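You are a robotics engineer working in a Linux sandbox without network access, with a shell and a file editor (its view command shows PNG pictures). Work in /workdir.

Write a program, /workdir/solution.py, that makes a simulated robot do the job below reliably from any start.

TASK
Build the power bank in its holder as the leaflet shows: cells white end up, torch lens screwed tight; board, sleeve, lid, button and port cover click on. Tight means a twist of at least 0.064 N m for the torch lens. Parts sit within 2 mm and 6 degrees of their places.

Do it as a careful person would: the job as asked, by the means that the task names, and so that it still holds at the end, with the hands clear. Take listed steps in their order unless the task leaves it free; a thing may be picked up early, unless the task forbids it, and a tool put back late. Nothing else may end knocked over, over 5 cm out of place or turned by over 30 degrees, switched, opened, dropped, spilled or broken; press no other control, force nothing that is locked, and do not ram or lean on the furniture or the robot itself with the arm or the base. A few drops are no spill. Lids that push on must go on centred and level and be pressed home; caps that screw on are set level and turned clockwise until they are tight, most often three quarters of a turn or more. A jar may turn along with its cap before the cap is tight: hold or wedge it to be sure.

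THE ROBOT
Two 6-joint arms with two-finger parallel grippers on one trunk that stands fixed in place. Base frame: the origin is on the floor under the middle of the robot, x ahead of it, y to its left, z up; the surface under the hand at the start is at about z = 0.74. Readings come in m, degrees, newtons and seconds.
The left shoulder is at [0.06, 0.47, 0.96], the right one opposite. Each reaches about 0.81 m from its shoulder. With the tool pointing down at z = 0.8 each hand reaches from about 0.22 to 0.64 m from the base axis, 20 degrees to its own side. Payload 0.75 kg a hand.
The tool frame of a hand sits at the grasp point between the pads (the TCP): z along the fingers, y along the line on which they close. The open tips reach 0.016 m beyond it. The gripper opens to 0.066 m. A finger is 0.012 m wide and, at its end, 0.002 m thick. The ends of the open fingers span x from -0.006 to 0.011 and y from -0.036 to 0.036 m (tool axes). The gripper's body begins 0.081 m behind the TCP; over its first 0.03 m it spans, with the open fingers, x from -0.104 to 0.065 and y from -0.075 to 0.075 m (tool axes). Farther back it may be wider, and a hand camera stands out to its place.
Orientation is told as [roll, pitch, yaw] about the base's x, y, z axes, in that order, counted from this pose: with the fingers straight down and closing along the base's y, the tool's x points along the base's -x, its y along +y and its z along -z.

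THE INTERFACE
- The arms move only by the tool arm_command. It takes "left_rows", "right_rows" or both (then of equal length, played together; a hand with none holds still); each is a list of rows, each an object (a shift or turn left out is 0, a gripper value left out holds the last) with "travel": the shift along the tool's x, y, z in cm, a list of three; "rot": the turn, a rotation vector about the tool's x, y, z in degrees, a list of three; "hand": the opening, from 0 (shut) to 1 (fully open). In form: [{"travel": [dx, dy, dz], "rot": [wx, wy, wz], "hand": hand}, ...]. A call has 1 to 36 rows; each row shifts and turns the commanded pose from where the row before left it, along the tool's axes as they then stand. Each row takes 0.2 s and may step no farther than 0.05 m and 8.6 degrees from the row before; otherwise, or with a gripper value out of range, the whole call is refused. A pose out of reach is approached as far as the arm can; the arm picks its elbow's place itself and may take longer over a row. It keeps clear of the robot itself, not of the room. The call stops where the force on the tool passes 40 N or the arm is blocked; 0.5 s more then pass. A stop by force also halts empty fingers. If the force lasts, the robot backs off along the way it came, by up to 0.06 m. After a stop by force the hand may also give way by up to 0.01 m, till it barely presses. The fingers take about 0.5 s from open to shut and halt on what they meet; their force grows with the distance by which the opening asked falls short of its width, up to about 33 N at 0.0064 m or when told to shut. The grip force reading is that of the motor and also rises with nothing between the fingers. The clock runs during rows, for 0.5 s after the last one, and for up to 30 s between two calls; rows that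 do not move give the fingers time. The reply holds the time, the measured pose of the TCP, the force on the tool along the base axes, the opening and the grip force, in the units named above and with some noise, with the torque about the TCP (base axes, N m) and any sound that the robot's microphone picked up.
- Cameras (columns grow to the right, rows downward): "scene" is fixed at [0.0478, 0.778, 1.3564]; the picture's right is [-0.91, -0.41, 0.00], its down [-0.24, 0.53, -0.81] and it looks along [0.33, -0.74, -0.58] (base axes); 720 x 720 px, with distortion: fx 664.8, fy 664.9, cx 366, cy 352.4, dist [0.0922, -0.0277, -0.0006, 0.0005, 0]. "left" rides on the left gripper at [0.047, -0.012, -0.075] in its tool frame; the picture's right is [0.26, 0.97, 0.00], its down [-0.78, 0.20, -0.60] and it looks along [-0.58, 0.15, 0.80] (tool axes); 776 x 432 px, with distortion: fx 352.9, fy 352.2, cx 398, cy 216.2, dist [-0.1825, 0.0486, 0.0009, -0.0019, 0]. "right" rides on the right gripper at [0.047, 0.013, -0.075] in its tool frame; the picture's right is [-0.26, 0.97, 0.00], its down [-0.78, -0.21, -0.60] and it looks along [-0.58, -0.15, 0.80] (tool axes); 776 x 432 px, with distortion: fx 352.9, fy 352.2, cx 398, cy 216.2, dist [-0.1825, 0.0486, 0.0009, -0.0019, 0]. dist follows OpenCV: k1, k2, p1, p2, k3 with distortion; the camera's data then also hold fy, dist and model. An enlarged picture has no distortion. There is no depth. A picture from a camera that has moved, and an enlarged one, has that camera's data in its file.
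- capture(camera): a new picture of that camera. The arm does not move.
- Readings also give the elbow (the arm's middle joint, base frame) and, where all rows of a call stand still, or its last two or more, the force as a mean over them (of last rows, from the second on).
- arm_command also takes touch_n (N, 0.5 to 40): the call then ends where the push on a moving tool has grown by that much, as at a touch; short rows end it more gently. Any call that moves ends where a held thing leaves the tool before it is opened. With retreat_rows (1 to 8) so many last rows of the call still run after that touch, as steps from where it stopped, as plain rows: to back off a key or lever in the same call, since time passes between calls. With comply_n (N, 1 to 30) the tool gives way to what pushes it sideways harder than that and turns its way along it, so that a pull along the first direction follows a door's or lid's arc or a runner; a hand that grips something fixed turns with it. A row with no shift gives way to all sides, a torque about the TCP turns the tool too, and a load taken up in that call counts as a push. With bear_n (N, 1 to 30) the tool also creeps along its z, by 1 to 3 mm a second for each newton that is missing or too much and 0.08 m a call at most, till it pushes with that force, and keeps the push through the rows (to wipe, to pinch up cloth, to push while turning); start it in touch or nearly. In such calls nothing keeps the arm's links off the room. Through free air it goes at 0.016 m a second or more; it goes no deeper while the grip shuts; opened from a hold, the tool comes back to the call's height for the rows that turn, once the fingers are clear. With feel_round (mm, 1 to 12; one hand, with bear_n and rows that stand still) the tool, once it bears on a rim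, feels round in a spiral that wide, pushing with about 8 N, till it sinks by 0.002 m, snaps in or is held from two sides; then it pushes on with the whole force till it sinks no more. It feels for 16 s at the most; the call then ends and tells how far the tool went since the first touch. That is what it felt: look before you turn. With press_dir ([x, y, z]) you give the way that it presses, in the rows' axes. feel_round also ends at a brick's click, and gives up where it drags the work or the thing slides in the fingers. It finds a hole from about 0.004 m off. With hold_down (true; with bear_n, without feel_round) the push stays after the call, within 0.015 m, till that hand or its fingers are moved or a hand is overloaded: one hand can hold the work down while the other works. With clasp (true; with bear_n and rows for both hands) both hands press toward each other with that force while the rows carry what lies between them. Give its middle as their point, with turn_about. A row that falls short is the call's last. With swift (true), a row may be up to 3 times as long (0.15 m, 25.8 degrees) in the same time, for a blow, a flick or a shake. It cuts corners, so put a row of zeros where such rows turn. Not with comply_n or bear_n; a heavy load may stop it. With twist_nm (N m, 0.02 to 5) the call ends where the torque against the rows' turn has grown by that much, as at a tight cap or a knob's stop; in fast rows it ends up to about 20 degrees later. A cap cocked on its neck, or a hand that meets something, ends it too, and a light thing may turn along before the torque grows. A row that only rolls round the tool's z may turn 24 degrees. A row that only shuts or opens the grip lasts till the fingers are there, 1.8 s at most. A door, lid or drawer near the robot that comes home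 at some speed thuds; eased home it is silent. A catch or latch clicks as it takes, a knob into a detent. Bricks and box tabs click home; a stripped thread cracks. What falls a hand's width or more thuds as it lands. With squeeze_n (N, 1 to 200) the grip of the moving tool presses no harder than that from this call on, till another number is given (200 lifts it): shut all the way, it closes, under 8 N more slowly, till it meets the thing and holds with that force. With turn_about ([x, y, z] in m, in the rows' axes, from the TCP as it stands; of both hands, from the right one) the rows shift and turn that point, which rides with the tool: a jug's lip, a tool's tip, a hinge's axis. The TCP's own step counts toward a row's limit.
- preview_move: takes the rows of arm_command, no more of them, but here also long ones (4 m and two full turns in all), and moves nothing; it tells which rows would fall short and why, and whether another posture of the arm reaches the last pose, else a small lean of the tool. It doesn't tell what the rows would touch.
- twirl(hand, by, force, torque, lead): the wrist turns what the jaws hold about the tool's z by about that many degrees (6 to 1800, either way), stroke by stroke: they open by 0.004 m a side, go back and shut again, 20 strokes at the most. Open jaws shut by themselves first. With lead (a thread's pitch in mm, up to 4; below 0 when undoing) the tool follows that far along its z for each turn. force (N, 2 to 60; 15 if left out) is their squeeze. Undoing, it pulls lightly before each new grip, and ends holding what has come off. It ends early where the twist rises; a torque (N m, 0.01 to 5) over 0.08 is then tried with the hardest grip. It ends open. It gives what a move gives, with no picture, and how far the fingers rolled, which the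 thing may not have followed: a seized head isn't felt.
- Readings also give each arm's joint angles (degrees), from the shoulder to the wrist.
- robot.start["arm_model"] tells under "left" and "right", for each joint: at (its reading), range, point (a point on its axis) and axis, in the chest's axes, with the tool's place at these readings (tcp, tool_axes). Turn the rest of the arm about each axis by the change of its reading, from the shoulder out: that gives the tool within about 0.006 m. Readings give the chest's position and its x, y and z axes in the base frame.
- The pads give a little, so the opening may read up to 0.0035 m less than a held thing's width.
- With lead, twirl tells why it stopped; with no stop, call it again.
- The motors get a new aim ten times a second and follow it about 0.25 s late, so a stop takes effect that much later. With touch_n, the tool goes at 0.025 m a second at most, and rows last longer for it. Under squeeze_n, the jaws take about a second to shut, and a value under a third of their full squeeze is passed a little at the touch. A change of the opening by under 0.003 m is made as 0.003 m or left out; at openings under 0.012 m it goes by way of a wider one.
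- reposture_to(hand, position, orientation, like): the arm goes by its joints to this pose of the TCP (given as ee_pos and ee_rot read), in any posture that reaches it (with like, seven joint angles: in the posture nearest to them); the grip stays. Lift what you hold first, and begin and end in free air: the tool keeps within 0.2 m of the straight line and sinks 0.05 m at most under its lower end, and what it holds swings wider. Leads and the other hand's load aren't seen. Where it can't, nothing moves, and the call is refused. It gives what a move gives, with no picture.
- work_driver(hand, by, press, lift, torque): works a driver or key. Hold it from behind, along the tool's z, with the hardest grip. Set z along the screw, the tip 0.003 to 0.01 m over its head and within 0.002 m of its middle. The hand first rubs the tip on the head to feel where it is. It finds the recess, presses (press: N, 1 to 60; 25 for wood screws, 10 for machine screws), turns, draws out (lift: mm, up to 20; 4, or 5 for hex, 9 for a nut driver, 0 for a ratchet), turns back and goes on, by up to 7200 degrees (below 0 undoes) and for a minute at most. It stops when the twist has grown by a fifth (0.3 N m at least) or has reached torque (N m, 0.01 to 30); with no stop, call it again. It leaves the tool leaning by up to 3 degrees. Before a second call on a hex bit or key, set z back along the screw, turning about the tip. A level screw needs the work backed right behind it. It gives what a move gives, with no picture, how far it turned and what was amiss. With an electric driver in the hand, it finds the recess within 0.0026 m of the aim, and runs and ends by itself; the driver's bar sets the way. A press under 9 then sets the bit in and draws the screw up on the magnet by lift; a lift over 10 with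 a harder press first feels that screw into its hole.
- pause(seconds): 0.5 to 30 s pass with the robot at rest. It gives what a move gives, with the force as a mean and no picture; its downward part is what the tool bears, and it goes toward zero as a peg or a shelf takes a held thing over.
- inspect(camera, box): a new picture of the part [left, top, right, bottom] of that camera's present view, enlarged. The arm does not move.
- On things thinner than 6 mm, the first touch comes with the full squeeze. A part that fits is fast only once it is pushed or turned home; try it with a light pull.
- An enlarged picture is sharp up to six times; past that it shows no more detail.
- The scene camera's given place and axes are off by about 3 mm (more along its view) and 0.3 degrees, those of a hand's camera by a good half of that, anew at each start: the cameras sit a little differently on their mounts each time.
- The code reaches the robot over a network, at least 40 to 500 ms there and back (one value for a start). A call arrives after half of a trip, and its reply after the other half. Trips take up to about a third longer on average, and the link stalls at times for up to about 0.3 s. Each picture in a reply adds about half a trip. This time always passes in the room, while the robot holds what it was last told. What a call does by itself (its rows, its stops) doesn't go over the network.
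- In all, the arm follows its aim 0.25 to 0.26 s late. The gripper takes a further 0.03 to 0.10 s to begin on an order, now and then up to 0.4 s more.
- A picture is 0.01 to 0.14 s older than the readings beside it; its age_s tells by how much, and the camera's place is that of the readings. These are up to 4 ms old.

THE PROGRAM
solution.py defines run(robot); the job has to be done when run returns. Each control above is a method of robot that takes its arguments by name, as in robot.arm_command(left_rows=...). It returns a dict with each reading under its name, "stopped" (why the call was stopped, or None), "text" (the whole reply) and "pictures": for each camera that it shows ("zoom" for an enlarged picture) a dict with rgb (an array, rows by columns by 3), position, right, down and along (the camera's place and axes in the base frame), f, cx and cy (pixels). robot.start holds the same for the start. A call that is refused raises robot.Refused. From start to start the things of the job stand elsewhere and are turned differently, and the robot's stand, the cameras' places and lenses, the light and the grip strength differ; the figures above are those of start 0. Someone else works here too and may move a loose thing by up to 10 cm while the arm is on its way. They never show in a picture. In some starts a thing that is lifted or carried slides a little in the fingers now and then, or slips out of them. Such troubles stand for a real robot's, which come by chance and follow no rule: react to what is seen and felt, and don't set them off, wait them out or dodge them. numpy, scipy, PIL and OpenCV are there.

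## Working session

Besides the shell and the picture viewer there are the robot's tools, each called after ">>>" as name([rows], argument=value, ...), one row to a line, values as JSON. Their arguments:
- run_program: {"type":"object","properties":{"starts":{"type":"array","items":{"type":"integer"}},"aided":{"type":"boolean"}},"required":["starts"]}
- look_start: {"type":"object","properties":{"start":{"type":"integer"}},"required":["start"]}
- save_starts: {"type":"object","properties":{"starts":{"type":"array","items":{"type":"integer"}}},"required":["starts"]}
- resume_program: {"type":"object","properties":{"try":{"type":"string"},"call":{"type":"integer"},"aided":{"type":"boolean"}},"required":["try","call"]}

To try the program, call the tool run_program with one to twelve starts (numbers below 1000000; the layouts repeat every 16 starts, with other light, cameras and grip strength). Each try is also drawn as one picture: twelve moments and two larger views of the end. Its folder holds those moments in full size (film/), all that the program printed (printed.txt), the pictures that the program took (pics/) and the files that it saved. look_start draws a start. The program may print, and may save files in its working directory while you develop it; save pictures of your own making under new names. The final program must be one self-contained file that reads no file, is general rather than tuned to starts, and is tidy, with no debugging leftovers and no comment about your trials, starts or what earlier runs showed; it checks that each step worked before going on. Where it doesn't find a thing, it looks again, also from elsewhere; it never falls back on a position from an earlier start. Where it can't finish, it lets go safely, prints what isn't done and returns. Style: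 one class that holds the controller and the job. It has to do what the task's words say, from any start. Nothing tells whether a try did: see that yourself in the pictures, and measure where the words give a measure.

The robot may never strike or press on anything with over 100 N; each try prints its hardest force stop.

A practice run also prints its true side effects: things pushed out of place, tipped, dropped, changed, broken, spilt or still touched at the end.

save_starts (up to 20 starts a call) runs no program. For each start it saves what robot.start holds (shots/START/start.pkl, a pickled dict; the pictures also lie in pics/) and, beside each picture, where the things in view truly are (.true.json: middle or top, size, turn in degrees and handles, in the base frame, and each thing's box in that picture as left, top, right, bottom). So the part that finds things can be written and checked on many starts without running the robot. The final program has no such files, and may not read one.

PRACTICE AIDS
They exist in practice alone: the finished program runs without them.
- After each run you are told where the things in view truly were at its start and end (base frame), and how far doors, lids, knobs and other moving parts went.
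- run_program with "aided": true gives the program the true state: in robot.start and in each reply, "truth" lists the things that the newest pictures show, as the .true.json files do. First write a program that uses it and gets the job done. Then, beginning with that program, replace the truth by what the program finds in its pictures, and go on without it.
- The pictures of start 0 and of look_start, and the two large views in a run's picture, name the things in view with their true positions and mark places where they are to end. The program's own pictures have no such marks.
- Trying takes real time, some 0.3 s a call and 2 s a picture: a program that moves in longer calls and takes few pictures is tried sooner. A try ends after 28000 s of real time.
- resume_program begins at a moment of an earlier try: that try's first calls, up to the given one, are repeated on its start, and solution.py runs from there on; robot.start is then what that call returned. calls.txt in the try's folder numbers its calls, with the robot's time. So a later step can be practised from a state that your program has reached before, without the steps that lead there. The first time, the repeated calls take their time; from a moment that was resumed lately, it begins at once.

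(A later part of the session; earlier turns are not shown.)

```bash
cd /workdir && cat dev/cap.py && cat src/f_main.py
```

```text
CAP[0]=1900


# ---------------------------------------------------------------- the builder

SPARE = 0.005
STIFFNESS = np.array([200, 285, 285, 69, 165, 10])
SHOULDER = np.eye(6)[1]
MOST_TRIM = np.r_[[0.004] * 3, [0.7 * DEG] * 3]
LEVEL = np.array([1, 1, 0, 0, 0, 1])
SUNK = 0.0014

# An arm's errors are its joints' offsets and twists of its base, its hand and its camera's mount.
JOINTS, BASE, DRIFT, MOUNT = (slice(6 * k, 6 * k + 6) for k in range(4))
ARM_SPREADS = (np.eye(6) * (2 * DEG) ** 2, spread_of(3, 0.4), spread_of(0.35, 0.06), spread_of((2, 2, 3), 0.25))
PICTURE_SPREAD = spread_of(0.1, 0.1)
NUDGES = (spread_of(2, 2), spread_of((7, 7, 4), (4, 4, 7)))
SLIPS = ((3, 0.5, 5, 2), (8, 0.5, 14, 2))
DROPS = (spread_of(3, 3), spread_of((12, 12, 8), (6, 6, 14)))
LET_GO = spread_of((1.5, 1.5, 2), 1.5)
MOST_THINGS = 28
RELAY_COST = 7
ROLL, ROLL_COST = 7 * DEG, 9
LEAST_MERIT = 0.3
SURVEY = ((0.3, (0.25, 0.34, 0.43, 0.52, 0.61, 0.70)), (0.06, (0.66, 0.55, 0.45, 0.35, 0.25)))
CLEAR_SIGHT = 22 * DEG
WHITE_END = 0.15
TWIST = 0.09
SCREW_SQUEEZE = 8

# How far a part may be off its place (mm level, mm up, degrees of tilt and of turn) to be home, on its seat, or near.
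HOME, CELL_HOME, ON_SEAT, NEAR = (3, 2.6, 2.6, 3), (5, 6, 6, 180), (3, 7, 8, 7), (14, 14, 20, 20)


def reach_cost(spare):
    return np.where(spare < SPARE, np.inf, (np.maximum(0.04 - spare, 0) / 0.025) ** 2 + (np.maximum(0.012 - spare, 0) / 0.004) ** 2)


def upright_enough(heights):
    """Whether a tool points down and closes about level, by the upward parts of its x, y and z axes."""
    return (heights[..., 2] < -0.4) & (np.abs(heights[..., 1]) < 0.45)


def looseness(shoulder, q):
    """How far each joint droops under the arm's weight, and how far its friction holds it back."""
    T = forward(shoulder, q)[0]
    reach = np.linalg.norm((wrist_of(T) + 0.07 * T[:3, 2] - shoulder)[:2])
    return np.array([0, 2.2 * reach, 0.45, 0, 0, 0]) * DEG, np.array([0.07, 1.65 * reach, 0.25, 0.1, 0.12, 0.1]) * DEG


def slack_scale(slack):
    return np.r_[np.array(slack)[[0, 0, 1]] * MM, np.array(slack)[[2, 2, 3]] * DEG]


class Builder:
    """Keeps a map of the bench and of the arms' own errors, and builds the power bank by it."""

    def __init__(self, robot):
        self.robot, self.reply = robot, robot.start
        self.things = []
        self.watched = []
        self.snapped = False
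        self.failures = []
        self.rehearsed = set()
        self.fixtures = [TRUNK]
        self.bare = np.zeros(PLAN.shape[:2], bool)
        self.spread = np.zeros((48 + 6 * MOST_THINGS,) * 2)
        chest = pose(np.array(self.reply["chest axes"]).T, self.reply["chest position"])
        self.arms = []
        for k, name in enumerate(HANDS):
            read = read_pose(self.reply, name)
            self.arms.append(Record(
                name=name, shoulder=apply(chest, self.reply["arm_model"][name]["point"][1]), aim=read, looked_from=read,
                mount=inverse(read) @ camera_pose(self.reply["pictures"][name]), looks=0, error=np.zeros(24),
                slot=np.arange(24 * k, 24 * k + 24), trim=np.zeros(6), misses=0, wood=None, held=None, grip=None))
            for part, spread in zip((JOINTS, BASE, DRIFT, MOUNT), ARM_SPREADS):
                self.forget(self.arms[k].slot[part], spread)
            self.anchor(self.arms[k])

    def call(self, control, **arguments):
        self.reply = getattr(self.robot, control)(**arguments)
        self.snapped |= "snap" in self.reply["text"]
        return self.reply

    # ------------------------------------------------------------ the map

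    def forget(self, slot, spread):
        self.spread[slot, :] = self.spread[:, slot] = 0
        self.spread[np.ix_(slot, slot)] = spread

    def loosen(self, thing, spread):
        self.spread[np.ix_(thing.slot, thing.slot)] += spread

    def tie(self, thing, base, spread):
        """Makes the map as sure of a thing as of the base that it stands on, but for the given spread."""
        L = lever(base.pose[:3, 3], thing.pose[:3, 3])
        self.spread[thing.slot, :] = L @ self.spread[base.slot, :]
        self.spread[:, thing.slot] = self.spread[:, base.slot] @ L.T
        self.loosen(thing, spread)

    def play(self, arm, slide, across, pivot, wobbles):
        """The spread of a held part that slides along the pads and across them (mm), pivots (degrees) and wobbles between them."""
        wobble = wobbles * WOBBLE.get(arm.held.kind, 0.5)
        L = lever(arm.grip.pad, arm.held.in_hand[:3, 3])
        return L @ spread_of((slide, across, slide), (wobble, pivot, wobble)) @ L.T

    def add_thing(self, kind, where, spread):
        first = min(set(range(48, len(self.spread), 6)) - {thing.slot[0] for thing in self.things})
        thing = Record(kind=kind, shape=SHAPES[kind], pose=where, slot=np.arange(first, first + 6), in_hand=None,
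                       built=False, seen=None, step=None)
        self.things.append(thing)
        self.forget(thing.slot, spread)
        return thing

    def remove(self, thing):
        self.things = [other for other in self.things if other is not thing]

    def all_of(self, kind):
        return [thing for thing in self.things if thing.kind == kind]

    def reading(self, arm):
        return read_pose(self.reply, arm.name)

    def base_error(self, arm):
        return nudged(pose(None, arm.shoulder), arm.error[BASE]) @ pose(None, -arm.shoulder)

    def tool(self, arm, read=None):
        """Where the tool truly is at a reading, by default the latest."""
        q = joints_for(arm.shoulder, self.reading(arm) if read is None else read) + arm.error[JOINTS]
        return nudged(self.base_error(arm) @ forward(arm.shoulder, q)[0], arm.error[DRIFT])

    def joints_at(self, arm, T):
        """The joint readings at which the tool truly is at T."""
        return joints_for(arm.shoulder, inverse(self.base_error(arm)) @ nudged(T, -arm.error[DRIFT])) - arm.error[JOINTS]

    def spare(self, arm, T):
        """The reach that is left with the tool truly at T."""
        read = forward(arm.shoulder, self.joints_at(arm, T))[0]
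        return min(spare_reach(arm.shoulder, wrist_of(read)), spare_reach(arm.shoulder, wrist_of(T)) + 0.005)

    def in_reach(self, arm, T):
        """T, drawn in toward the shoulder as far as need be."""
        T = drawn_in(arm.shoulder, T)
        return drawn_in(arm.shoulder, T, SPARE + spare_reach(arm.shoulder, wrist_of(T)) - self.spare(arm, T))

    def solids(self, leave_out=(), near=None, within=0.0):
        return [solid for thing in self.things if not any(thing is other for other in leave_out)
                and (near is None or np.linalg.norm((thing.pose[:3, 3] - near)[:2]) < within + KINDS[thing.kind].size[0] * MM / 2)
                for solid in placed_solids(thing)]

    def place_view(self, view):
        arm = view.arm
        view.tool = self.tool(arm, view.read)
        view.pose = view.tool @ nudged(arm.mount, arm.error[MOUNT])
        if arm.held:
            arm.held.pose = view.tool @ arm.held.in_hand

    def relative_motion(self, view, thing):
        """How a thing moves against a camera with each number of the map."""
        arm, at, A = view.arm, thing.pose[:3, 3], np.zeros((6, len(self.spread)))
        A[:, arm.slot[MOUNT]] = -lever(view.pose[:3, 3], at) @ turned_axes(view.tool)
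        if thing is arm.held:
            A[:, thing.slot] = turned_axes(view.tool)
        else:
            A[:, thing.slot] = np.eye(6)
            A[:, arm.slot[JOINTS]] = -jacobian(arm.shoulder, joints_for(arm.shoulder, view.read) + arm.error[JOINTS], at)
            A[:, arm.slot[BASE]] = -lever(arm.shoulder, at)
            A[:, arm.slot[DRIFT]] = -lever(view.tool[:3, 3], at)
        return A

    def learn(self, found):
        """Carries what a picture showed about one thing over to the whole map."""
        gain = self.spread @ found.motion.T @ np.linalg.inv(found.before)
        self.spread -= gain @ (found.before - found.spread) @ gain.T
        self.spread = (self.spread + self.spread.T) / 2
        change = gain @ found.twist
        for arm in self.arms:
            arm.error += change[arm.slot]
        for thing in self.things:
            if thing.in_hand is None:
                thing.pose = nudged(thing.pose, change[thing.slot])
            else:
                thing.in_hand = nudged(thing.in_hand, change[thing.slot])

    def examine(self, view, thing, search=None, doubt=np.zeros((6, 6))):
        """Fits a thing to a picture near where the map has it, searching as widely as the map is unsure."""
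        A = self.relative_motion(view, thing)
        spread = A @ self.spread @ A.T + A[:, thing.slot] @ doubt @ A[:, thing.slot].T + PICTURE_SPREAD
        middle = (view.pose[:3, 3] + thing.pose[:3, 3]) / 2
        others = self.solids([thing], middle, np.linalg.norm((middle - thing.pose[:3, 3])[:2]) + 0.06)
        found = max((fit(view, Record(shape=thing.shape, pose=guess), others, thing.pose, spread)
                     for guess in rough_fits(view, thing, others, spread if search is None else search)),
                    key=lambda f: f.share * f.count ** 0.2 * np.exp(-0.01 * f.surprise))
        found.motion, found.before, found.doubt = A, spread, doubt
        width = np.sqrt(np.trace(spread[:3, :3])) if search is None else 0
        if width > WIDE_SEARCH:
            found.good = found.share > (0.9 if width > 2.5 * WIDE_SEARCH else 0.8) and found.count > max(20, 0.5 * found.whole)
        else:
            least = 0.35 if thing.built and found.surprise < 18 and not doubt.any() else 0.55
            found.good = found.share > least and found.count * found.share >= 10
        found.good &= found.surprise < 60 and all(np.linalg.norm(middle_of(other.kind, other.pose) - middle_of(thing.kind, found.pose)) > 0.011
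                                                  for other in self.all_of(thing.kind) if other is not thing)
        return found

    def doubts(self, arm, thing):
        """The spreads by which a thing may have moved since it was last seen."""
        if thing is arm.held:
            return [self.play(arm, *slip) for slip in SLIPS]
        return () if thing.kind == "holder" else NUDGES[:1] if thing.built else NUDGES

    def match(self, view, thing, watched=False):
        """Looks for a thing near where the map has it, farther off if it is watched, and learns from it if it is there."""
        if not in_picture(view, project(view, apply(thing.pose, hull_points(thing.kind)))).any():
            return None
        found = self.examine(view, thing)
        for doubt in self.doubts(view.arm, thing):
            if (found.good and found.surprise < 18 and found.share > 0.85 * watched) or not (found.good or watched):
                break
            again = self.examine(view, thing, doubt=doubt)
            if thing.built:
                again.good &= again.share > 0.8 and again.count > 40
            elif thing is not view.arm.held:
                again.good &= again.share > min(0.75, found.share + 0.25)
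            if again.good and (not found.good or found.surprise >= 18 or again.share > found.share + 0.08):
                found = again
        if found.good:
            self.loosen(thing, found.doubt)
            self.learn(found)
            self.place_view(view)
        return found

    def turn_to(self, view):
        """Makes a picture the one that the map learns from; the hand's drift differs from place to place."""
        arm = view.arm
        way = difference(view.read, arm.looked_from)
        kept, drift = np.exp(-0.05 - np.linalg.norm(way[:3]) / 0.15 - np.linalg.norm(way[3:])), arm.slot[DRIFT]
        arm.looked_from = view.read
        arm.error[DRIFT] *= kept
        self.spread[drift, :] *= kept
        self.spread[:, drift] *= kept
        self.spread[np.ix_(drift, drift)] += (1 - kept ** 2) * ARM_SPREADS[2]
        self.place_view(view)

    def picture(self, arm):
        reply = self.robot.capture(camera=arm.name)
        picture = reply["pictures"][arm.name]
        self.snapped |= "snap" in reply.get("text", "")
        arm.looks += 1
        arm.mount = nudged(arm.mount, difference(inverse(self.reading(arm)) @ camera_pose(picture), arm.mount) / arm.looks)
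        view = make_view(picture, finger_screens(self.reply[arm.name + "_width"], nudged(arm.mount, arm.error[MOUNT])))
        view.arm, view.read, view.wood = arm, camera_pose(picture) @ inverse(arm.mount), arm.wood
        self.turn_to(view)
        return view

    def look(self, arm):
        """Takes a picture and brings the map into line with it."""
        view = self.picture(arm)
        if arm.held:
            self.loosen(arm.held, self.play(arm, 1.3, 0.1, 2, 0.33))
        for thing in sorted(self.things, key=lambda t: -KINDS[t.kind].size[0] / np.linalg.norm(t.pose[:3, 3] - view.pose[:3, 3])):
            thing.seen = self.match(view, thing, any(thing is other for other in self.watched))
        if arm.wood is not None:
            self.chart(view)
        return view

    # ------------------------------------------------------------ finding

    def sightings(self, view, kind):
        """The things of a kind that a picture shows standing on the table and the map hasn't."""
        self.place_view(view)
        sightings = []
        for patch in patches(view, SIGNS[kind], {"cell": 12, "rack": 8}.get(kind, 3)):
            for flip in (0, np.pi) if KINDS[kind].turns == 1 else (0,):
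                guess = flat_pose(*patch.place, SIGNS[kind].foot, patch.yaw + flip)
                if self.taken(kind, guess):
                    continue
                thing = self.add_thing(kind, guess, SIGNS[kind].spread)
                found = self.examine(view, thing, spread_of((4, 4, 0.1), (0.1, 0.1, 1 if KINDS[kind].turns == ROUND else 4)))
                self.remove(thing)
                merit = found.share ** 2 * found.count / (found.count + 0.3 * found.whole) * (0.5 + 0.6 * patch.score)
                if found.share > 0.7 and found.surprise < 20 and found.count > max(25, 0.45 * found.whole) and merit > LEAST_MERIT:
                    sightings.append(Record(view=view, place=inverse(view.pose) @ found.pose, merit=merit))
        return sightings

    def taken(self, kind, where):
        middle = middle_of(kind, where)
        return clearance(middle[None], self.fixtures) < 0 or any(
            (np.abs(apply(inverse(thing.pose), middle)[:2]) < np.array(KINDS[thing.kind].size[:2]) * MM / 2 + 0.003).all()
            for thing in self.things if thing.in_hand is None and (thing.kind, kind) != ("rack", "cell") and not fallen(thing))

    def discover(self, views, kind, near=None):
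        """Adds to the map what these pictures show best of a kind, till it has as many as there are; tells whether it found any."""
        missing = self.missing(kind)
        for sighting in sorted([each for view in views for each in self.sightings(view, kind)], key=lambda s: -s.merit):
            self.turn_to(sighting.view)
< truncated lines 296-305 >
... = self.spread.copy(), [arm.error.copy() for arm in self.arms], [(thing.pose, thing.in_hand) for thing in self.things]
        thing = self.add_thing(kind, where, spread)
        found = self.examine(view, thing, search)
        votes = [found.good]
        if found.good:
            self.learn(found)
            for other in sorted(views, key=lambda v: (v.arm is not view.arm, np.linalg.norm(difference(v.read, view.read))))[1:]:
                self.turn_to(other)
                found = self.match(other, thing)
                if found and found.count > 0.6 * found.whole:
                    votes.append(found.share > 0.6)
        if np.mean(votes) < 0.55:
            self.remove(thing)
            self.spread = before[0]
            for arm, error in zip(self.arms, before[1]):
                arm.error = error
            for other, poses in zip(self.things, before[2]):
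                other.pose, other.in_hand = poses
            return False
        if kind == "holder":
            self.fixtures += fixtures_round(thing.pose)
        return True

    def missing(self, kind):
        return (10 if kind == "cell" else 1) - len(self.all_of(kind))

    def vantage(self, arm, eye, target, above_axis=CLEAR_SIGHT):
        """The tool's pose at which the camera sees a target from a place, clear of the fingers."""
        sight = unit(np.subtract(target, eye))
        right = unit(np.cross((1, 0, 0), sight))
        camera = pose(np.c_[right, np.cross(sight, right), sight] @ rot_x(-above_axis), eye)
        return camera @ inverse(arm.mount)

    def view_from(self, arm, goal):
        if min(goal[2, 3], self.tool(arm)[2, 3]) > TABLE + 0.2:
            self.slide(arm, goal, 0.03, opening=FULL_OPENING)
        else:
            self.travel(arm, goal, FULL_OPENING)
        return self.look(arm)

    def survey(self, kinds, offset=0.0):
        """Looks over the whole bench with both hands' cameras."""
        views = []
        for arm in self.arms:
            self.make_room(arm)
            side = np.sign(arm.shoulder[1])
            goals = [self.vantage(arm, (0.22 + 0.3 * (x - 0.24), side * (y + offset), 1.09), (x + offset, side * (y + offset), TABLE))
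                     for y, xs in SURVEY for x in xs]
            own = [self.view_from(arm, self.in_reach(arm, goal)) for goal in goals]
            arm.wood = wood_colour(own) if arm.wood is None else arm.wood
            for view in own:
                view.wood = arm.wood
            views += own
        for kind in kinds:
            self.discover(views, kind)
        for view in views:
            self.place_view(view)
            self.chart(view)
        return views

    def chart(self, view):
        """Notes where a picture shows the bare table."""
        self.bare |= from_above(view, "wood", 0) > 0.6

    def look_round(self, place):
        """Pictures of a place from as far apart as the nearer arm can take them."""
        arm = min(self.arms, key=lambda a: np.linalg.norm(a.shoulder - place))
        self.make_room(arm)
        solids = self.solids() + self.fixtures
        stands = []
        for zenith in np.array([45, 30, 15]) * DEG:
            for azimuth in np.arange(12) * 30 * DEG:
                side = rot_z(azimuth) @ rot_y(zenith) @ UP
                T = self.vantage(arm, place + side * 0.25 / np.cos(zenith) ** 0.5, place, 15 * DEG)
                if self.stance_cost(arm, T, FULL_OPENING, solids, 0) < np.inf and self.gaps(T, FULL_OPENING, solids).min() > 5:
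                    stands.append((side, T))
        chosen = stands[:1]
        while len(chosen) < min(5, len(stands)):
            chosen.append(min(stands, key=lambda stand: max(stand[0] @ side for side, _ in chosen)))
        return [self.view_from(arm, T) for _, T in sorted(chosen, key=lambda stand: stand[0][1])]

    def stray_green(self, views, points):
        """How far the pictures agree (-1 to 1) that something green, which the map hasn't, is at each point."""
        solids = self.solids()
        green = [solid for thing in self.things if thing.kind in ("cell", "board") for solid in placed_solids(thing, 1.5 * MM)]
        votes, voters = np.zeros(len(points)), np.ones(len(points))
        for view in views:
            self.place_view(view)
            eye, pixels = view.pose[:3, 3], project(view, points)
            rows = np.flatnonzero(in_picture(view, pixels))
            rows = rows[~out_of_sight(view, points[rows], solids) & ~blocked(2 * points[rows] - eye, eye, green)]
            votes[rows] += 2 * sample(colour_match(view, "green"), pixels[rows]) - 1
            voters[rows] += 1
        return votes / voters

    def discover_fallen(self, views, near):
        """Adds to the map a cell that lies or leans near a place; tells whether there is one."""
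        origin = np.r_[near[:2], TABLE]
        score, middle, axis = best_rod(self.stray_green(views, ROOM.reshape(-1, 3) + origin).reshape(ROOM.shape[:3]))
        ends = [pose(pointing(way), origin + middle) @ pose(None, (0, 0, -0.0325)) for way in (axis, -axis)]
        if score < 0.15 or not any(self.adopt("cell", end, spread_of(4, (6, 6, 8)), view, views) for view in views for end in ends):
            return False
        cell = self.things[-1]
        ends, others = (cell.pose, cell.pose @ UPENDED), self.solids([cell])
        for view in views:
            self.place_view(view)
        signs = [[white - WHITE_END for view in views if (white := whiteness(view, end, others)) is not None] for end in ends]
        cell.pose = ends[np.argmax([max(each, default=0.05 * end[2, 2]) for each, end in zip(signs, ends)])]
        self.forget(cell.slot, spread_of(2.5, 3))
        return True

    def search_round(self, kind, guesses):
        """Looks for a thing that the map hasn't at some poses and round the first of them; tells whether it was found."""
        near = guesses[0]
        views = self.look_round(middle_of(kind, near))

        def at_guesses(spread):
            return any(self.adopt(kind, guess, spread, view, views) for guess in guesses for view in views)

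        return (at_guesses(DROPS[0]) or self.discover(views, kind, near)
                or (kind == "cell" and self.discover_fallen(views, near[:3, 3])) or at_guesses(DROPS[1]))

    def search(self, kind, guesses=()):
        """Finds a thing that the map hasn't: where it is guessed to be first, then all over the bench."""
        missing = self.missing(kind)
        if guesses and self.search_round(kind, guesses):
            return
        for offset in (0.04, -0.04):
            views = self.survey([kind], offset)
            if kind == "cell" and self.missing(kind) == missing:
                places = PLAN[::2, ::2]
                green = [self.stray_green(views, raised(places.reshape(-1, 2), TABLE + z)) for z in (0.009, 0.026)]
                best = uniform_filter(np.max(green, axis=0).reshape(places.shape[:2]), 5).argmax()
                self.search_round(kind, [flat_pose(*places.reshape(-1, 2)[best], TABLE)])
            if self.missing(kind) < missing:
                return
        raise LookupError(f"the {kind} is nowhere to be seen")

    # ------------------------------------------------------------ moving

    def send(self, arm, aims, opening=None, **options):
        """Commands the arm through poses as it reads them; tells whether it was stopped."""
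        steps = [arm.aim]
        for T in aims:
            steps += between(steps[-1], drawn_in(arm.shoulder, T), 0.045, 8 * DEG)
        stopped = False
        for first in range(1, len(steps), 36):
            rows = []
            for T in steps[first:first + 36]:
                # The robot takes a row to two decimals, so the aim has to add up the rounded rows.
                step = inverse(arm.aim) @ T
                travel, rot = np.round(100 * step[:3, 3], 2), np.round(rotation_vector(step[:3, :3]) / DEG, 2)
                arm.aim = arm.aim @ pose(rotation(rot * DEG), travel / 100)
                rows.append({"travel": travel.tolist(), "rot": rot.tolist()})
            if opening is not None:
                rows[0]["hand"] = float(np.clip(opening / FULL_OPENING, 0, 1))
            stopped = bool(self.call("arm_command", **{arm.name + "_rows": rows}, **options)["stopped"])
            if stopped or "out of reach" in self.reply["text"]:
                arm.aim = self.reading(arm)
                self.anchor(arm)
            if stopped:
                break
        if arm.held:
            arm.held.pose = self.tool(arm) @ arm.held.in_hand
            if opening is None and self.reply[arm.name + "_width"] < arm.grip.width - 0.005:
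                raise RuntimeError(f"the {self.detach(arm).kind} left the fingers")
        return stopped

    def joints(self, arm):
        return joints_for(arm.shoulder, self.reading(arm))

    def aim_for(self, arm, q, drive=0.0):
        """The command that brings the joints to q, each driven against its friction one way or the other (-1 to 1)."""
        droop, friction = looseness(arm.shoulder, q)
        return nudged(forward(arm.shoulder, q + drive * friction - droop)[0], arm.trim)

    def anchor(self, arm):
        """Sets the arm's command, which stops and limits leave unknown, to where the arm stands."""
        aim = drawn_in(arm.shoulder, self.aim_for(arm, self.joints(arm)))
        with suppress(self.robot.Refused):
            self.call("reposture_to", hand=arm.name, position=aim[:3, 3].tolist(), orientation=read_angles(aim),
                      like=self.reply[arm.name + "_joint angles"])
            arm.aim = aim

    def strain(self, arm, point):
        """How far the joints' commands have to lead for a point of the tool to press down with a newton."""
        return jacobian(arm.shoulder, self.joints(arm), apply(self.reading(arm), point))[:3].T @ -UP / STIFFNESS

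    def follow(self, arm, path, opening=None, lead=0.0, **options):
        """Moves the tool along true poses, leading each joint by what its friction holds it back."""
        q, drive, aims = self.joints(arm), np.zeros(6), []
        for T in path:
            step = self.joints_at(arm, T) - q
            q = q + step
            drive = np.clip(drive + 8 * step / looseness(arm.shoulder, q)[1], -1, 1)
            aims.append(self.aim_for(arm, q + lead, drive))
        return self.send(arm, aims + aims[-1:], opening, **options)

    def slide(self, arm, goal, step=0.012, **options):
        return self.follow(arm, between(self.tool(arm), goal, step, 5 * DEG), **options)

    def miss(self, arm, goal, point):
        """The twist from the tool to its goal, told about a point in the tool's axes."""
        return difference(goal @ pose(None, point), self.tool(arm) @ pose(None, point))

    def tap(self, arm, goal, point, depth=0.0, lift=0.005):
        """Comes down on a pose, or so much past it, by the shoulder alone, which repeats far better than a move of all joints."""
        q = self.joints_at(arm, goal)
        rate = jacobian(arm.shoulder, q, apply(goal, point))[2, 1]
        high, low = (q + SHOULDER * height / rate for height in (lift, -depth))
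        self.send(arm, [self.aim_for(arm, high, -SHOULDER)] * 2
                  + [self.aim_for(arm, low + share * (high - low), SHOULDER) for share in (1, 0.5, 0, 0)])

    def correct(self, arm, miss, point):
        """Makes later commands at this place allow for a part of a miss; the rest is chance."""
        tool = self.tool(arm)
        arm.misses += 1
        arm.trim = np.clip(arm.trim + max(1 / (arm.misses + 0.8), 0.3) * lever(apply(tool, point), tool[:3, 3]) @ miss, -MOST_TRIM, MOST_TRIM)

    def steer(self, arm, goal, slack, point=TIP_MIDDLE, tries=6):
        """Brings the tool to its goal in free air, within the slack (mm level, mm up, degrees of tilt and of turn)."""
        for _ in range(tries):
            self.tap(arm, goal, point)
            miss = self.miss(arm, goal, point)
            self.correct(arm, miss, point)
            if np.abs(miss / slack_scale(slack)).max() < 1:
                return True
        return False

    def outline_points(self, arm, opening):
        points = [finger_points(opening), BODY_POINTS]
        if arm.held:
            points.append(apply(arm.held.in_hand, hull_points(arm.held.kind)))
        return np.vstack(points)

    def way(self, arm, start, goal, pull=0.0):
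        """Poses on the straight line to a goal, turning as the joints do; pull bows the line toward the robot."""
        a, b = (joints_for(arm.shoulder, T) for T in (start, goal))
        count = int(max(np.abs(b - a).sum() / (9 * DEG), np.linalg.norm(difference(start, goal)[:3]) / 0.03)) + 1
        return [self.in_reach(arm, pose(forward(arm.shoulder, a + share * (b - a))[0][:3, :3],
                                        (1 - share) * start[:3, 3] + share * goal[:3, 3] - (pull * np.sin(np.pi * share), 0, 0)))
                for share in np.linspace(0, 1, count + 1)]

    def route(self, arm, goal):
        """A way to the goal that goes up, across above everything, and down."""
        start = self.tool(arm)
        points = self.outline_points(arm, FULL_OPENING)
        solids = self.solids([arm.held]) + self.fixtures
        best = (-np.inf, None)
        for rise in np.arange(0, 0.16, 0.02):
            for pull in (0, 0.05):
                ends = []
                for T in (start, goal):
                    height = max(start[2, 3], goal[2, 3], TABLE + 0.085 - (apply(T, points)[:, 2].min() - T[2, 3])) + rise
                    ends.append(self.in_reach(arm, shifted(T, (0, 0, height - T[2, 3]))))
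                across = self.way(arm, *ends, pull)
                swept = np.vstack([apply(T, points) for T in across])
                margin = min(clearance(swept, solids), swept[:, 2].min() - TABLE - 0.05)
                if margin > best[0] + 0.002:
                    best = (margin, across)
                if best[0] > 0.02:
                    break
            if best[0] > 0.02:
                break
        across = best[1]
        return between(start, across[0], 0.025, 8 * DEG) + across + across[-1:] + between(across[-1], goal, 0.02, 8 * DEG)

    def travel(self, arm, goal, opening=None):
        arm.trim, arm.misses = np.zeros(6), 0
        self.anchor(arm)
        return self.follow(arm, self.route(arm, goal), opening)

    def park(self, arm):
        side = np.sign(arm.shoulder[1])
        rest = pose(rot_z(-side * 30 * DEG) @ DOWN, arm.shoulder + (0.26, -side * 0.06, 0.03))
        if np.linalg.norm(difference(rest, self.tool(arm))[:3]) > 0.03:
            self.travel(arm, rest)

    def make_room(self, arm):
        for other in self.arms:
            if other is not arm:
                self.park(other)

    def set_fingers(self, arm, opening, **options):
        return self.send(arm, [arm.aim] * 3, opening, **options)

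    def rise(self, arm, height, step=0.012):
        self.slide(arm, self.in_reach(arm, shifted(self.tool(arm), height * UP)), step)
```

```bash
cd /workdir && cat src/g_job.py
```

```text
    # ------------------------------------------------------------ planning

    def gaps(self, T, opening, solids):
        """How far the fingers and the gripper's body stay from the solids and the table, as shares of what they need."""
        fingers, body = apply(T, finger_points(opening)), apply(T, BODY_POINTS)
        return np.array([min(clearance(fingers, solids), fingers[:, 2].min() - TABLE + 0.005) / 0.0015,
                         min(clearance(body, solids), body[:, 2].min() - TABLE) / 0.006])

    def stance_cost(self, arm, T, opening, solids, rise):
        """What it costs to stand at T and rise from there; infinite where the arm can't or would touch something."""
        q = joints_for(arm.shoulder, T)
        if wrist_of(T)[0] < 0.2 or abs(q[3]) > 75 * DEG or not 12 * DEG < q[4] < 118 * DEG or abs(q[5]) > 167 * DEG:
            return np.inf
        spare = min(self.spare(arm, T), self.spare(arm, shifted(T, rise * UP)))
        if spare < SPARE or (gaps := self.gaps(T, opening, solids)).min() < 1:
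            return np.inf
        return reach_cost(spare) + np.sum(3 / gaps ** 2) + 0.1 * q[5] ** 2 + (T[2, 1] / 0.2) ** 2

    def obstacles(self, near, *leave_out):
        return self.solids(leave_out, near[:3, 3], 0.22) + self.fixtures

    def stances(self, arm, part, task=None, ignore=()):
        """For each grip, the cost and pose of the best stance where a task lets go of the part, or else where it stands."""
        where, rise = part.pose, 0.02
        if task:
            where, rise = shifted(self.canted(task), max(task.leave, 0) * UP), task.top + 0.008 - max(task.leave, 0)
        solids = self.obstacles(where, part, *ignore)
        found = [(np.inf, None)] * len(grips_of(part.kind))
        for roll in (0.0,) if task or KINDS[part.kind].turns == ROUND else (0.0, ROLL, -ROLL):
            extra = ROLL_COST * abs(roll) / ROLL
            for k, (grip, holds) in enumerate(zip(grips_of(part.kind), holds_of(part.kind, roll))):
                if found[k][0] > extra and (grip.precise or not (task and task.base)):
                    tools = where @ holds
                    for T in tools[(spare_reach(arm.shoulder, wrist_of(tools)) > 0) & upright_enough(tools[:, 2])]:
                        found[k] = min(found[k], (extra + self.stance_cost(arm, T, grip.opening, solids, rise), T), key=lambda s: s[0])
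        return found

    def best_carry(self, arm, part, task, starts, ends):
        """The cheapest grip with which one arm takes the part from the one set of stances to the other."""
        grips = grips_of(part.kind)
        tried = [carry.grip for carry in self.failures if carry.arm is arm]
        costs = [grip.cost + start[0] + end[0] + sum(2 * (other is grip) + (abs(other.lean - grip.lean) < 10 * DEG) for other in tried)
                 for grip, start, end in zip(grips, starts, ends)]
        best = int(np.argmin(costs))
        return Record(cost=costs[best], arm=arm, part=part, task=task, grip=grips[best], pick=starts[best][1], place=ends[best][1])

    def free_spots(self, part):
        """The poses in which a part could be put on the bare table, in the middle of the bench."""
        length, width, height = KINDS[part.kind].size
        if KINDS[part.kind].turns != ROUND:
            return self.free_places(part, length, width, np.arange(0, 360 / KINDS[part.kind].turns, 15))
        spots = self.free_places(part, length + 10, width + 10, [0])
        if part.kind == "cell" and fallen(part):
            spots += [spot @ LYING for spot in self.free_places(part, height + 10, width + 25, np.arange(0, 360, 30))]
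        return spots

    def free_places(self, part, length, width, yaws):
        front = self.all_of("holder")[0].pose[0, 3] - 0.21
        rim = raised(oblong(length + 16, width + 16, -0.8, step=8)[0], 0) * MM
        area = np.vstack([rim * share for share in (1, 0.65, 0.3)])
        spots = np.array([flat_pose(x, y, TABLE, yaw * DEG)
                          for x in front + np.arange(0.03, 0.3, 0.02) for y in np.arange(-0.34, 0.41, 0.02) for yaw in yaws])
        cells = np.round((np.einsum("sij,pj->spi", spots[:, :2, :3], area) + spots[:, None, :2, 3] - PLAN[0, 0]) / PLAN_STEP).astype(int)
        return [spot for spot in spots[self.bare[cells[..., 0], cells[..., 1]].all(1)]
                if clearance(apply(spot, area) + 0.005 * UP, self.solids([part], spot[:3, 3], 0.09) + self.fixtures) > 0.002]

    def relay(self, part, starts, ends=None, limit=np.inf, ignore=(), keep_clear=None):
        """The first half of the cheapest way by a stop on the table, with the cost of the whole; None if it passes the limit."""
        best, spots, grips, holds = None, np.array(self.free_spots(part)), grips_of(part.kind), holds_of(part.kind)
        if not len(spots):
            return None
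        ends = ends or [[(0.0, None)] * len(grips)] * 2
        wrists = np.einsum("sij,gtj->sgti", spots[:, :3, :3], wrist_of(holds)) + spots[:, None, None, :3, 3]
        usable = upright_enough(np.einsum("sj,gtjk->sgtk", spots[:, 2, :3], holds[..., :3, :3])) & (wrists[..., 0] > 0.2)
        reach = [reach_cost(np.where(usable, spare_reach(arm.shoulder, wrists), 0).max(-1) - 0.005) + [grip.cost for grip in grips]
                 for arm in self.arms]
        first, second = (np.array([(r + [cost for cost, _ in each]).min(1) for r, each in zip(reach, stances)]) for stances in (starts, ends))
        hopes = first.min(0) + second.min(0) + RELAY_COST
        if keep_clear is not None:
            hopes[np.linalg.norm(spots[:, None, :2, 3] - keep_clear[:, :2], axis=-1).min(1) < KINDS[part.kind].size[0] * MM / 2 + 0.03] = np.inf
        for tried in range(40):
            index = hopes.argmin()
            if hopes[index] + 1 >= limit or (best and tried >= 10):
                break
            giver, taker = first[:, index].argmin(), second[:, index].argmin()
            task = changed(RECIPES["table"], base=None, offset=spots[index])
            there = {k: self.stances(self.arms[k], part, task, ignore) for k in {giver, taker}}
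            carry = self.best_carry(self.arms[giver], part, task, starts[giver], there[giver])
            carry.then = self.best_carry(self.arms[taker], part, task, there[taker], ends[taker])
            carry.cost += RELAY_COST + carry.then.cost
            if carry.cost < limit:
                best, limit = carry, carry.cost
            alike = (spots[:, :3, :3] * spots[index, :3, :3]).sum((1, 2)) > 2.8
            hopes[alike & (np.linalg.norm(spots[:, :2, 3] - spots[index, :2, 3], axis=1) < 0.03)] = np.inf
        return best

    def cheapest(self, part, task, ignore=()):
        """The best first carry toward a part's place, direct or by a stop on the table."""
        starts = [self.stances(arm, part, None, ignore) for arm in self.arms]
        ends = [self.stances(arm, part, task, ignore) for arm in self.arms]
        direct = min((self.best_carry(arm, part, task, *pair) for arm, *pair in zip(self.arms, starts, ends)), key=lambda c: c.cost)
        direct.then = direct
        if direct.cost < RELAY_COST + 1:
            return direct
        carry = self.relay(part, starts, ends, direct.cost, ignore) or direct
        if carry.cost == np.inf and part.kind == "cell" and fallen(part):
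            anywhere = [[(0.0 if grip.precise else np.inf, None) for grip in grips_of(part.kind)]] * 2
            return self.relay(part, starts, anywhere, np.inf, ignore) or direct
        return carry

    def plan(self, part, task):
        """The next carry that helps a part to its place: of the part itself, or of one that stands in its way; None if there is none."""
        carries = [self.cheapest(part, changed(task, cant=cant * DEG)) for cant in task.cants]
        carry = carries[np.argmin([each.cost + 0.6 * cant for each, cant in zip(carries, task.cants)])]
        if carry.cost < np.inf:
            return carry
        loose = [thing for thing in self.things if thing.kind not in ("holder", "rack") and not thing.built and thing is not part]
        wish = self.cheapest(part, task, loose)
        if wish.cost < np.inf:
            needs = [(T, each.grip.opening) for T, each in ((wish.pick, wish), (wish.then.place, wish.then)) if T is not None]
            keep_clear = np.vstack([apply(T, np.vstack([finger_points(opening), BODY_POINTS])) for T, opening in needs])
            gaps = [min(self.gaps(T, opening, placed_solids(thing)).min() for T, opening in needs) for thing in loose]
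            for thing in [loose[k] for k in np.argsort(gaps) if gaps[k] < 1]:
                if carry := self.relay(thing, [self.stances(arm, thing) for arm in self.arms], keep_clear=keep_clear):
                    return carry
        return None

    def early_fetch(self):
        """A carry that brings out a part which the finished stack would hem in; None if there is no such part."""
        holder, fixtures = self.all_of("holder")[0], self.fixtures
        stack = placed_solids(Record(shape=[block(114, 51, 0, 96)], pose=holder.pose))
        for part in self.things:
            if part.kind in LATE_PARTS and np.linalg.norm((part.pose - holder.pose)[:2, 3]) < 0.14:
                now = [self.stances(arm, part) for arm in self.arms]
                self.fixtures = fixtures + stack
                later = [self.stances(arm, part) for arm in self.arms]
                first, second = (min(cost + grip.cost for each in stances for (cost, _), grip in zip(each, grips_of(part.kind)))
                                 for stances in (now, later))
                carry = self.relay(part, now) if second > first + RELAY_COST else None
                self.fixtures = fixtures
                if carry:
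                    return carry
        return None

    # ------------------------------------------------------------ picking

    def attach(self, arm, part, grip):
        """Enters a part in the map as held: the fingers have set it square and midway between them."""
        tool = self.tool(arm)
        meant = inverse(tool) @ likest(part.kind, part.pose, grip.pose, tool)
        square, pad = rotation(np.cross(meant[:3, 1], (0, 1, 0))), apply(meant, grip.pad)
        part.in_hand = pose(square, pad * (1, 0, 1) - square @ pad) @ inverse(tool) @ part.pose
        arm.held, arm.grip = part, grip
        self.forget(part.slot, self.play(arm, 1.5, 0.4, 3, 1))

    def detach(self, arm):
        part = arm.held
        part.in_hand = arm.held = None
        self.forget(part.slot, DROPS[0])
        return part

    def approach(self, arm, goal, opening=None):
        """Goes to a pose by way of a look from above it; goal gives that pose as the map has it."""
        self.make_room(arm)
        room = TABLE + 0.085 - apply(goal(), self.outline_points(arm, FULL_OPENING))[:, 2].min()
        self.travel(arm, self.in_reach(arm, shifted(goal(), max(room, 0) * UP)), opening)
        self.look(arm)
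        if room > 0.01:
            self.slide(arm, goal())
            self.look(arm)

    def confirm(self, arm, thing):
        """Makes sure that the last picture showed a thing, looking again from a little higher if it didn't."""
        if not (thing.seen and thing.seen.good):
            self.rise(arm, 0.02)
            self.look(arm)
        if not (thing.seen and thing.seen.good):
            raise RuntimeError(f"the {thing.kind} isn't where it should be")

    def rehearse(self, carry):
        """Looks at a part's place with the empty hand, as the part will hide it."""
        solids = self.obstacles(carry.place)
        for back in np.arange(0.01, 0.1, 0.005):
            T = shifted(carry.place, back * (UP - carry.place[:3, 2]) / 2)
            if self.gaps(T, FULL_OPENING, solids)[0] > 7:
                break
        hold = inverse(self.goal(carry.task)) @ T
        self.approach(carry.arm, lambda: self.goal(carry.task) @ hold, FULL_OPENING)

    def grasp(self, arm, part, grip, goal, **options):
        """Shuts the fingers on a part at a pose of the tool."""
        slack = (1.7, grip.leeway, 1.3, 1.8)
        if not self.steer(arm, goal, slack, tries=12) and np.abs(self.miss(arm, goal, TIP_MIDDLE) / slack_scale(slack)).max() > 3:
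            raise RuntimeError(f"the fingers don't get round the {part.kind}")
        self.set_fingers(arm, 0, **options)
        if abs(self.reply[arm.name + "_width"] + 0.0012 - grip.width) > 0.003:
            self.set_fingers(arm, grip.opening, squeeze_n=200)
            raise RuntimeError(f"the fingers missed the {part.kind}")
        self.attach(arm, part, grip)

    def pick(self, carry):
        arm, part = carry.arm, carry.part
        hold = inverse(part.pose) @ carry.pick

        def above(height):
            T = likest(part.kind, part.pose, hold, carry.pick)
            too_low = TABLE - 0.3 * MM - apply(T, finger_points(carry.grip.opening))[:, 2].min()
            return shifted(T, (height + max(too_low, 0)) * UP)

        self.approach(arm, lambda: above(0.035), carry.grip.opening)
        self.confirm(arm, part)
        self.slide(arm, above(0.006))
        self.look(arm)
        self.grasp(arm, part, carry.grip, above(0))
        if not self.on_seat(part, carry.task):
            self.rise(arm, 0.035)
        self.look(arm)
        self.confirm(arm, part)

    # ------------------------------------------------------------ placing

    def goal(self, task):
        """The pose at which a task's part is to end: level over its base, or as given on the table."""
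        if not task.base:
            return task.offset
        entry = task.base.pose @ shifted(task.offset, task.entry * UP)
        return flat_pose(*(entry[:3, 3] - task.entry * UP), yaw_of(entry))

    def canted(self, task):
        """A task's goal, tilted about the edge that is next to the robot."""
        return nudged(self.goal(task), np.array([0, 0, 0.022 * np.sin(task.cant), 0, -task.cant, 0]))

    def within(self, part, task, slack):
        """Whether a part stands at its goal within the slack."""
        miss = difference(part.pose, likest(part.kind, self.goal(task), np.eye(4), part.pose))
        return np.abs(miss / slack_scale(slack)).max() < 1

    def on_seat(self, part, task):
        """Whether a part that snaps on stands where it only has to be worked home."""
        return task.force and self.within(part, task, ON_SEAT)

    def above(self, carry, height):
        """The tool's pose that holds the part so high over its goal."""
        return likest(carry.part.kind, shifted(self.canted(carry.task), height * UP), inverse(carry.part.in_hand), carry.place)

    def height(self, carry):
        """How far the part stands above its goal."""
        return carry.part.pose[2, 3] - self.canted(carry.task)[2, 3]

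    def hover(self, carry, height):
        """Takes a look with the held part at a height above its goal."""
        self.slide(carry.arm, self.above(carry, height), 0.006)
        self.look(carry.arm)

    def land(self, carry, height, attempt=0, depth=0.004):
        """Sets the held part down on what it meets at a height above its goal, farther round with each attempt; gives its miss."""
< truncated lines 257-334 >
...] * 3)
                    or np.linalg.norm((way := apply(self.tool(arm), point) - start)[:2]) > 0.003 or -way[2] > travel):
                break
        self.send(arm, [self.aim_for(arm, self.joints(arm))] * 2)
        for thing in self.things:
            if thing.built:
                self.loosen(thing, spread_of(0.3, 0.3))

    def bring_down(self, carry):
        """Carries the held part over its goal and works it past the rims on the way down."""
        task, first = carry.task, carry
        if task.over:
            guide = self.all_of(task.over)[0]
            offset = pose(None, (self.goal(task) - guide.pose)[2, 3] * UP)
            first = changed(carry, task=changed(task, base=guide, offset=offset, entry=task.top))
            self.watched.append(guide)
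        self.approach(carry.arm, lambda: self.above(first, task.top + 0.015))
        self.confirm(carry.arm, carry.part)
        if task.over:
            self.enter(first, task.top, task.rim + 0.005)
        if task.rim:
            self.enter(carry, task.rim, task.leave if task.seat is None else task.seat[0] + 0.005)

    def place(self, carry):
        """Brings the held part to its goal and lets go of it."""
        arm, part, task = carry.arm, carry.part, carry.task
        if not self.on_seat(part, task):
            self.bring_down(carry)
        if task.seat is not None and task.seat[0] > task.seat[1]:
            self.engage(carry, *task.seat)
        elif task.seat is not None:
            self.centre(carry, task.seat[0])
        elif not task.rim:
            self.hover(carry, task.leave + 0.004)
            self.steer(arm, self.above(carry, task.leave), task.slack, part.in_hand[:3, 3], 20)
        self.release(arm, task, 0.03)
        self.look(arm)
        self.confirm(arm, part)

    def release(self, arm, task, rise):
        """Lets go and rises; the map then has the part at its goal, about as surely as what it stands on."""
        self.set_fingers(arm, arm.grip.opening - 0.002, squeeze_n=200)
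        part = self.detach(arm)
        part.pose = self.goal(task)
        self.forget(part.slot, LET_GO)
        if task.base:
            self.tie(part, task.base, LET_GO)
        self.rise(arm, rise)

    # ------------------------------------------------------------ finishing off

    def touch(self, part, spot):
        """Sets shut fingertips down on a spot of a part; gives the arm, and the point of its tool that touches."""
        solids = self.obstacles(part.pose, part)

        def point(R):
            return TIP_MIDDLE - (TIP_HALF_WIDTH * np.clip(R[2, 0] / 0.1, -1, 1), 0, 0)

        def above(R, height):
            return pose(R, apply(part.pose, spot) + height * UP - R @ point(R))

        options = [(self.stance_cost(arm, above(R, 0.002), 0, solids, 0.02) + (lean / 16) ** 2, arm, R) for arm in self.arms
                   for lean in LEANS for R in [rot_z(yaw * DEG) @ DOWN @ rot_y(lean * DEG) for yaw in range(0, 360, 15)]]
        cost, arm, R = min(options, key=lambda option: option[0])
        if cost == np.inf:
            raise RuntimeError(f"no hand can touch the {part.kind}")
        self.approach(arm, lambda: above(R, 0.025), 0.03)
        self.slide(arm, above(R, 0.01), 0.006, opening=0)
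        self.steer(arm, above(R, 0.005), (1, 1.5, 2, 3), point(R))
        self.tap(arm, above(R, 0), point(R), depth=0.004)
        return arm, point(R)

    def look_again(self, arm, part):
        """Lifts the fingertips off a part and sees where that now stands."""
        self.rise(arm, 0.03)
        self.set_fingers(arm, 0.05)
        self.loosen(part, spread_of((1.5, 1.5, 3), (3, 3, 1.5)))
        self.look(arm)
        self.confirm(arm, part)

    def press(self, part, task):
        """Presses a part home with the shut fingers."""
        arm, point = self.touch(part, task.spot)
        self.push(arm, task.force, point)
        self.look_again(arm, part)

    def drag(self, part, spot, by):
        """Draws a part along under the shut fingers."""
        arm, _ = self.touch(part, spot)
        self.slide(arm, shifted(self.tool(arm), by - 0.005 * UP), 0.002)
        self.look_again(arm, part)

    def coax(self, part, task):
        """Draws a plate off the rim on which it has caught, by the spot that is farthest from its place."""
        goal = likest(part.kind, self.goal(task), np.eye(4), part.pose)
        spots = grid_points((0, -32, 32), (0, -9, 9), KINDS[part.kind].size[2])
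        misses = apply(goal, spots) - apply(part.pose, spots)
        worst = np.argmax(np.linalg.norm(misses, axis=1) - 0.03 * np.linalg.norm(spots, axis=1))
        downhill = part.pose[:3, 2] * (1, 1, 0)
        self.drag(part, spots[worst], misses[worst] * (1.5, 1.5, 0) + 0.006 * downhill / max(np.linalg.norm(downhill), 0.05))

    def best_stroke(self, part):
        """The arm, the grip and the pose to begin at, for the longest stroke that turns a round part."""
        solids = self.obstacles(part.pose, part)
        strokes = []
        for arm in self.arms:
            for grip, holds in zip(grips_of(part.kind), holds_of(part.kind)):
                tools = flat_pose(*part.pose[:3, 3]) @ holds[::-1]
                costs = np.array([self.stance_cost(arm, T, grip.opening, solids, 0.008) for T in tools])
                for first, T in enumerate(tools):
                    worst = np.maximum.accumulate(np.roll(costs, -first)[:9])
                    strokes.append((min(worst[1:] + grip.cost - np.arange(8) * 1.5), arm, grip, T))
        return min(strokes, key=lambda stroke: stroke[0])[1:]

    def stroke(self, arm, task):
        """Turns the held part clockwise as far as the arm can; gives the angle, and whether the twist ended it."""
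        part, start, axis = arm.held, self.tool(arm), self.goal(task)[:3, 3]
        solids = self.obstacles(part.pose, part)
        centred = likest(part.kind, flat_pose(*axis[:2], part.pose[2, 3]), inverse(part.in_hand), start)
        path = []
        for angle in np.arange(1, 25) * -5 * DEG:
            T = pose(None, axis) @ flat_pose(0, 0, 0, angle) @ pose(None, -axis) @ centred
            if path and self.stance_cost(arm, shifted(T, 0.003 * UP), arm.grip.opening, solids, 0.005) == np.inf:
                break
            path.append(shifted(T, -0.002 * UP))
        stopped = self.follow(arm, path, twist_nm=TWIST)
        return -difference(self.tool(arm), start)[5], stopped

    def screw(self, part, task):
        """Turns a part on its neck, stroke by stroke, till the twist stops two strokes in a row; tells whether it did."""
        arm, grip, start = self.best_stroke(part)
        hold = inverse(flat_pose(*part.pose[:3, 3])) @ start

        def above(height):
            goal = self.goal(task)[:3, 3]
            return flat_pose(*goal[:2], goal[2] + np.clip(part.pose[2, 3] - goal[2], 0, task.seat[1]) + height) @ hold

        self.approach(arm, lambda: above(0.02), grip.opening)
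        turned, stops = 0.0, 0
        for _ in range(40):
            self.grasp(arm, part, grip, above(0), squeeze_n=SCREW_SQUEEZE * max(1, turned / (900 * DEG)))
            angle, stopped = self.stroke(arm, task)
            self.release(arm, task, 0.02)
            turned, stops = turned + angle, stops + 1 if stopped else 0
            if stops >= 2 and angle < 30 * DEG:
                return True
            self.follow(arm, self.way(arm, self.tool(arm), above(0.02)), grip.opening)
            self.look(arm)
            if turned > 1600 * DEG or not self.within(part, task, ON_SEAT):
                break
        return False

    def secure(self, part, task):
        """Finishes off a part if it stands at its place; tells whether it is now as it should be."""
        if part.kind == "lens":
            return self.within(part, task, ON_SEAT) and self.screw(part, task)
        if task.force:
            for _ in range(2):
                if not self.snapped and task.spot is not None and self.on_seat(part, task):
                    self.press(part, task)
            return self.snapped and self.within(part, task, NEAR)
        for _ in range(6):
            if part.kind == "blue" and self.within(part, task, NEAR) and not self.within(part, task, HOME):
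                self.coax(part, task)
        return self.within(part, task, CELL_HOME if part.kind == "cell" else HOME)

    # ------------------------------------------------------------ the job

    def free_hands(self):
        """Puts what a hand still holds on the table, and lifts both hands clear."""
        for arm in self.arms:
            try:
                if part := arm.held:
                    self.rise(arm, max(TABLE + 0.115 - part.pose[2, 3], 0.01), 0.006)
                    starts = [[(0.0 if other is arm and grip is arm.grip else np.inf, None) for grip in grips_of(part.kind)] for other in self.arms]
                    if carry := self.relay(part, starts):
                        self.place(carry)
            except RuntimeError as trouble:
                print(f"While putting it aside: {trouble}.")
            if arm.held:
                self.slide(arm, shifted(self.tool(arm), self.settled(arm.held)[:3, 3] - arm.held.pose[:3, 3]), 0.006, opening=0)
                self.set_fingers(arm, arm.grip.opening, squeeze_n=200)
                self.detach(arm)
            if self.tool(arm)[2, 3] < TABLE + 0.15:
                self.rise(arm, 0.035)

    def settled(self, part):
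        """Where a part would come to rest if it sank straight down."""
        points, solids, drop = apply(part.pose, hull_points(part.kind)), self.solids([part]), 0.0
        while points[:, 2].min() - drop > TABLE + MM and clearance(points - drop * UP, solids) > -0.5 * MM:
            drop += MM
        return shifted(part.pose, -drop * UP)

    def loose_parts(self, kind, task):
        """The parts of a kind that are still to be fitted, the nearest first and those that have fallen beside the holder last."""
        while all(thing.built for thing in self.all_of(kind)):
            self.search(kind)
        goal = self.goal(task)[:3, 3]

        def order(thing):
            distance = np.linalg.norm((middle_of(kind, thing.pose) - goal)[:2])
            return fallen(thing) and distance > 0.07, distance

        return sorted((thing for thing in self.all_of(kind) if not thing.built), key=order)

    def guesses(self, part, task):
        """Where a part that has got out of hand may have come to rest."""
        goal = self.goal(task)
        if part.kind != task.kind or np.linalg.norm((part.pose - goal)[:2, 3]) > 0.03:
            return [self.settled(part)]
        return [shifted(goal, 0.002 * UP), self.settled(part), shifted(goal, task.entry * UP)]

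    def install(self, kind, base, at):
        """Takes one step after another, by where the map has the part, till that is in its place; gives the part."""
        task = changed(RECIPES[kind], kind=kind, base=self.all_of(base)[0], offset=pose(None, np.array(at) * MM))
        self.snapped, self.failures, troubles = False, [], 0
        for _ in range(24):
            parts = self.loose_parts(kind, task)
            part, carry = parts[0], None
            try:
                self.watched = [part, task.base]
                if self.secure(part, task):
                    part.built = True
                    return part
                carry = (kind == "deep" and self.early_fetch()) or next(filter(None, (self.plan(each, task) for each in parts)), None)
                if not carry:
                    raise RuntimeError(f"no hand can bring the {kind} to its place")
                part = carry.part
                self.watched = [part, task.base]
                if carry.task.base and (kind, carry.arm.name) not in self.rehearsed:
                    self.rehearse(carry)
                    self.rehearsed.add((kind, carry.arm.name))
                else:
                    self.pick(carry)
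                    self.snapped = False
                    self.place(carry)
            except (RuntimeError, self.robot.Refused) as trouble:
                print(f"Trying again: {trouble}.")
                self.failures += [carry] if carry else []
                self.free_hands()
                if (troubles := troubles + 1) > 7:
                    break
                self.remove(part)
                self.search(part.kind, self.guesses(part, task))
        raise LookupError(f"the {kind} couldn't be fitted")

    def absent_cells(self):
        """Looks at the cells in their frame from all round; drops from the map and gives those that aren't there."""
        cells = self.watched = self.all_of("cell")
        for cell in cells:
            self.loosen(cell, spread_of(1, 1))
        views = self.look_round(middle_of("deep", self.all_of("deep")[0].pose) + 0.04 * UP)
        for view in views:
            self.place_view(view)
        absent = [cell for cell in cells if all(self.examine(view, cell).share < 0.5 for view in views)]
        for cell in absent:
            self.remove(cell)
        return absent

    def take_stock(self):
        """Maps the bench, with the holder's length along the robot's -y and the tray as a thing that has some play in it."""
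        self.survey(SIGNS)
        if self.missing("holder"):
            self.search("holder")
        holder = self.all_of("holder")[0]
        holder.pose, holder.shape = holder.pose @ flat_pose(0, 0, 0, np.pi * (holder.pose[1, 0] > 0)), BARE_HOLDER
        tray = self.add_thing("tray", holder.pose, 0)
        tray.built = True
        self.tie(tray, holder, spread_of((0.5, 0.5, 0.05), (0.05, 0.05, 0.3)))

    def build(self):
        steps, checks = list(STEPS), 0
        try:
            self.take_stock()
            while steps:
                self.install(*steps[0]).step = steps[0]
                self.cover_up(steps.pop(0)[0])
                if steps and steps[0][0] == "shallow":
                    steps[:0] = [cell.step for cell in self.absent_cells()]
                    if (checks := checks + 1) > 4:
                        raise LookupError("the cells don't stay in their frame")
            print("The power bank is built.")
        except (LookupError, RuntimeError, self.robot.Refused) as trouble:
            print(f"Giving up: {trouble}. Not fitted: {', '.join(step[0] for step in steps)}.")
            self.free_hands()
        for arm in self.arms:
            self.park(arm)

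    def cover_up(self, kind):
        """Drops from the map what the part that has just been fitted hides or makes hard to tell."""
        if kind == "sleeve":
            self.things = [thing for thing in self.things if not thing.built or thing.kind == "sleeve"]
        for below in self.all_of({"deep": "tray", "lid": "sleeve"}.get(kind)):
            below.shape = [piece for piece in below.shape if piece.kind == "solid"]


def run(robot):
    Builder(robot).build()
```

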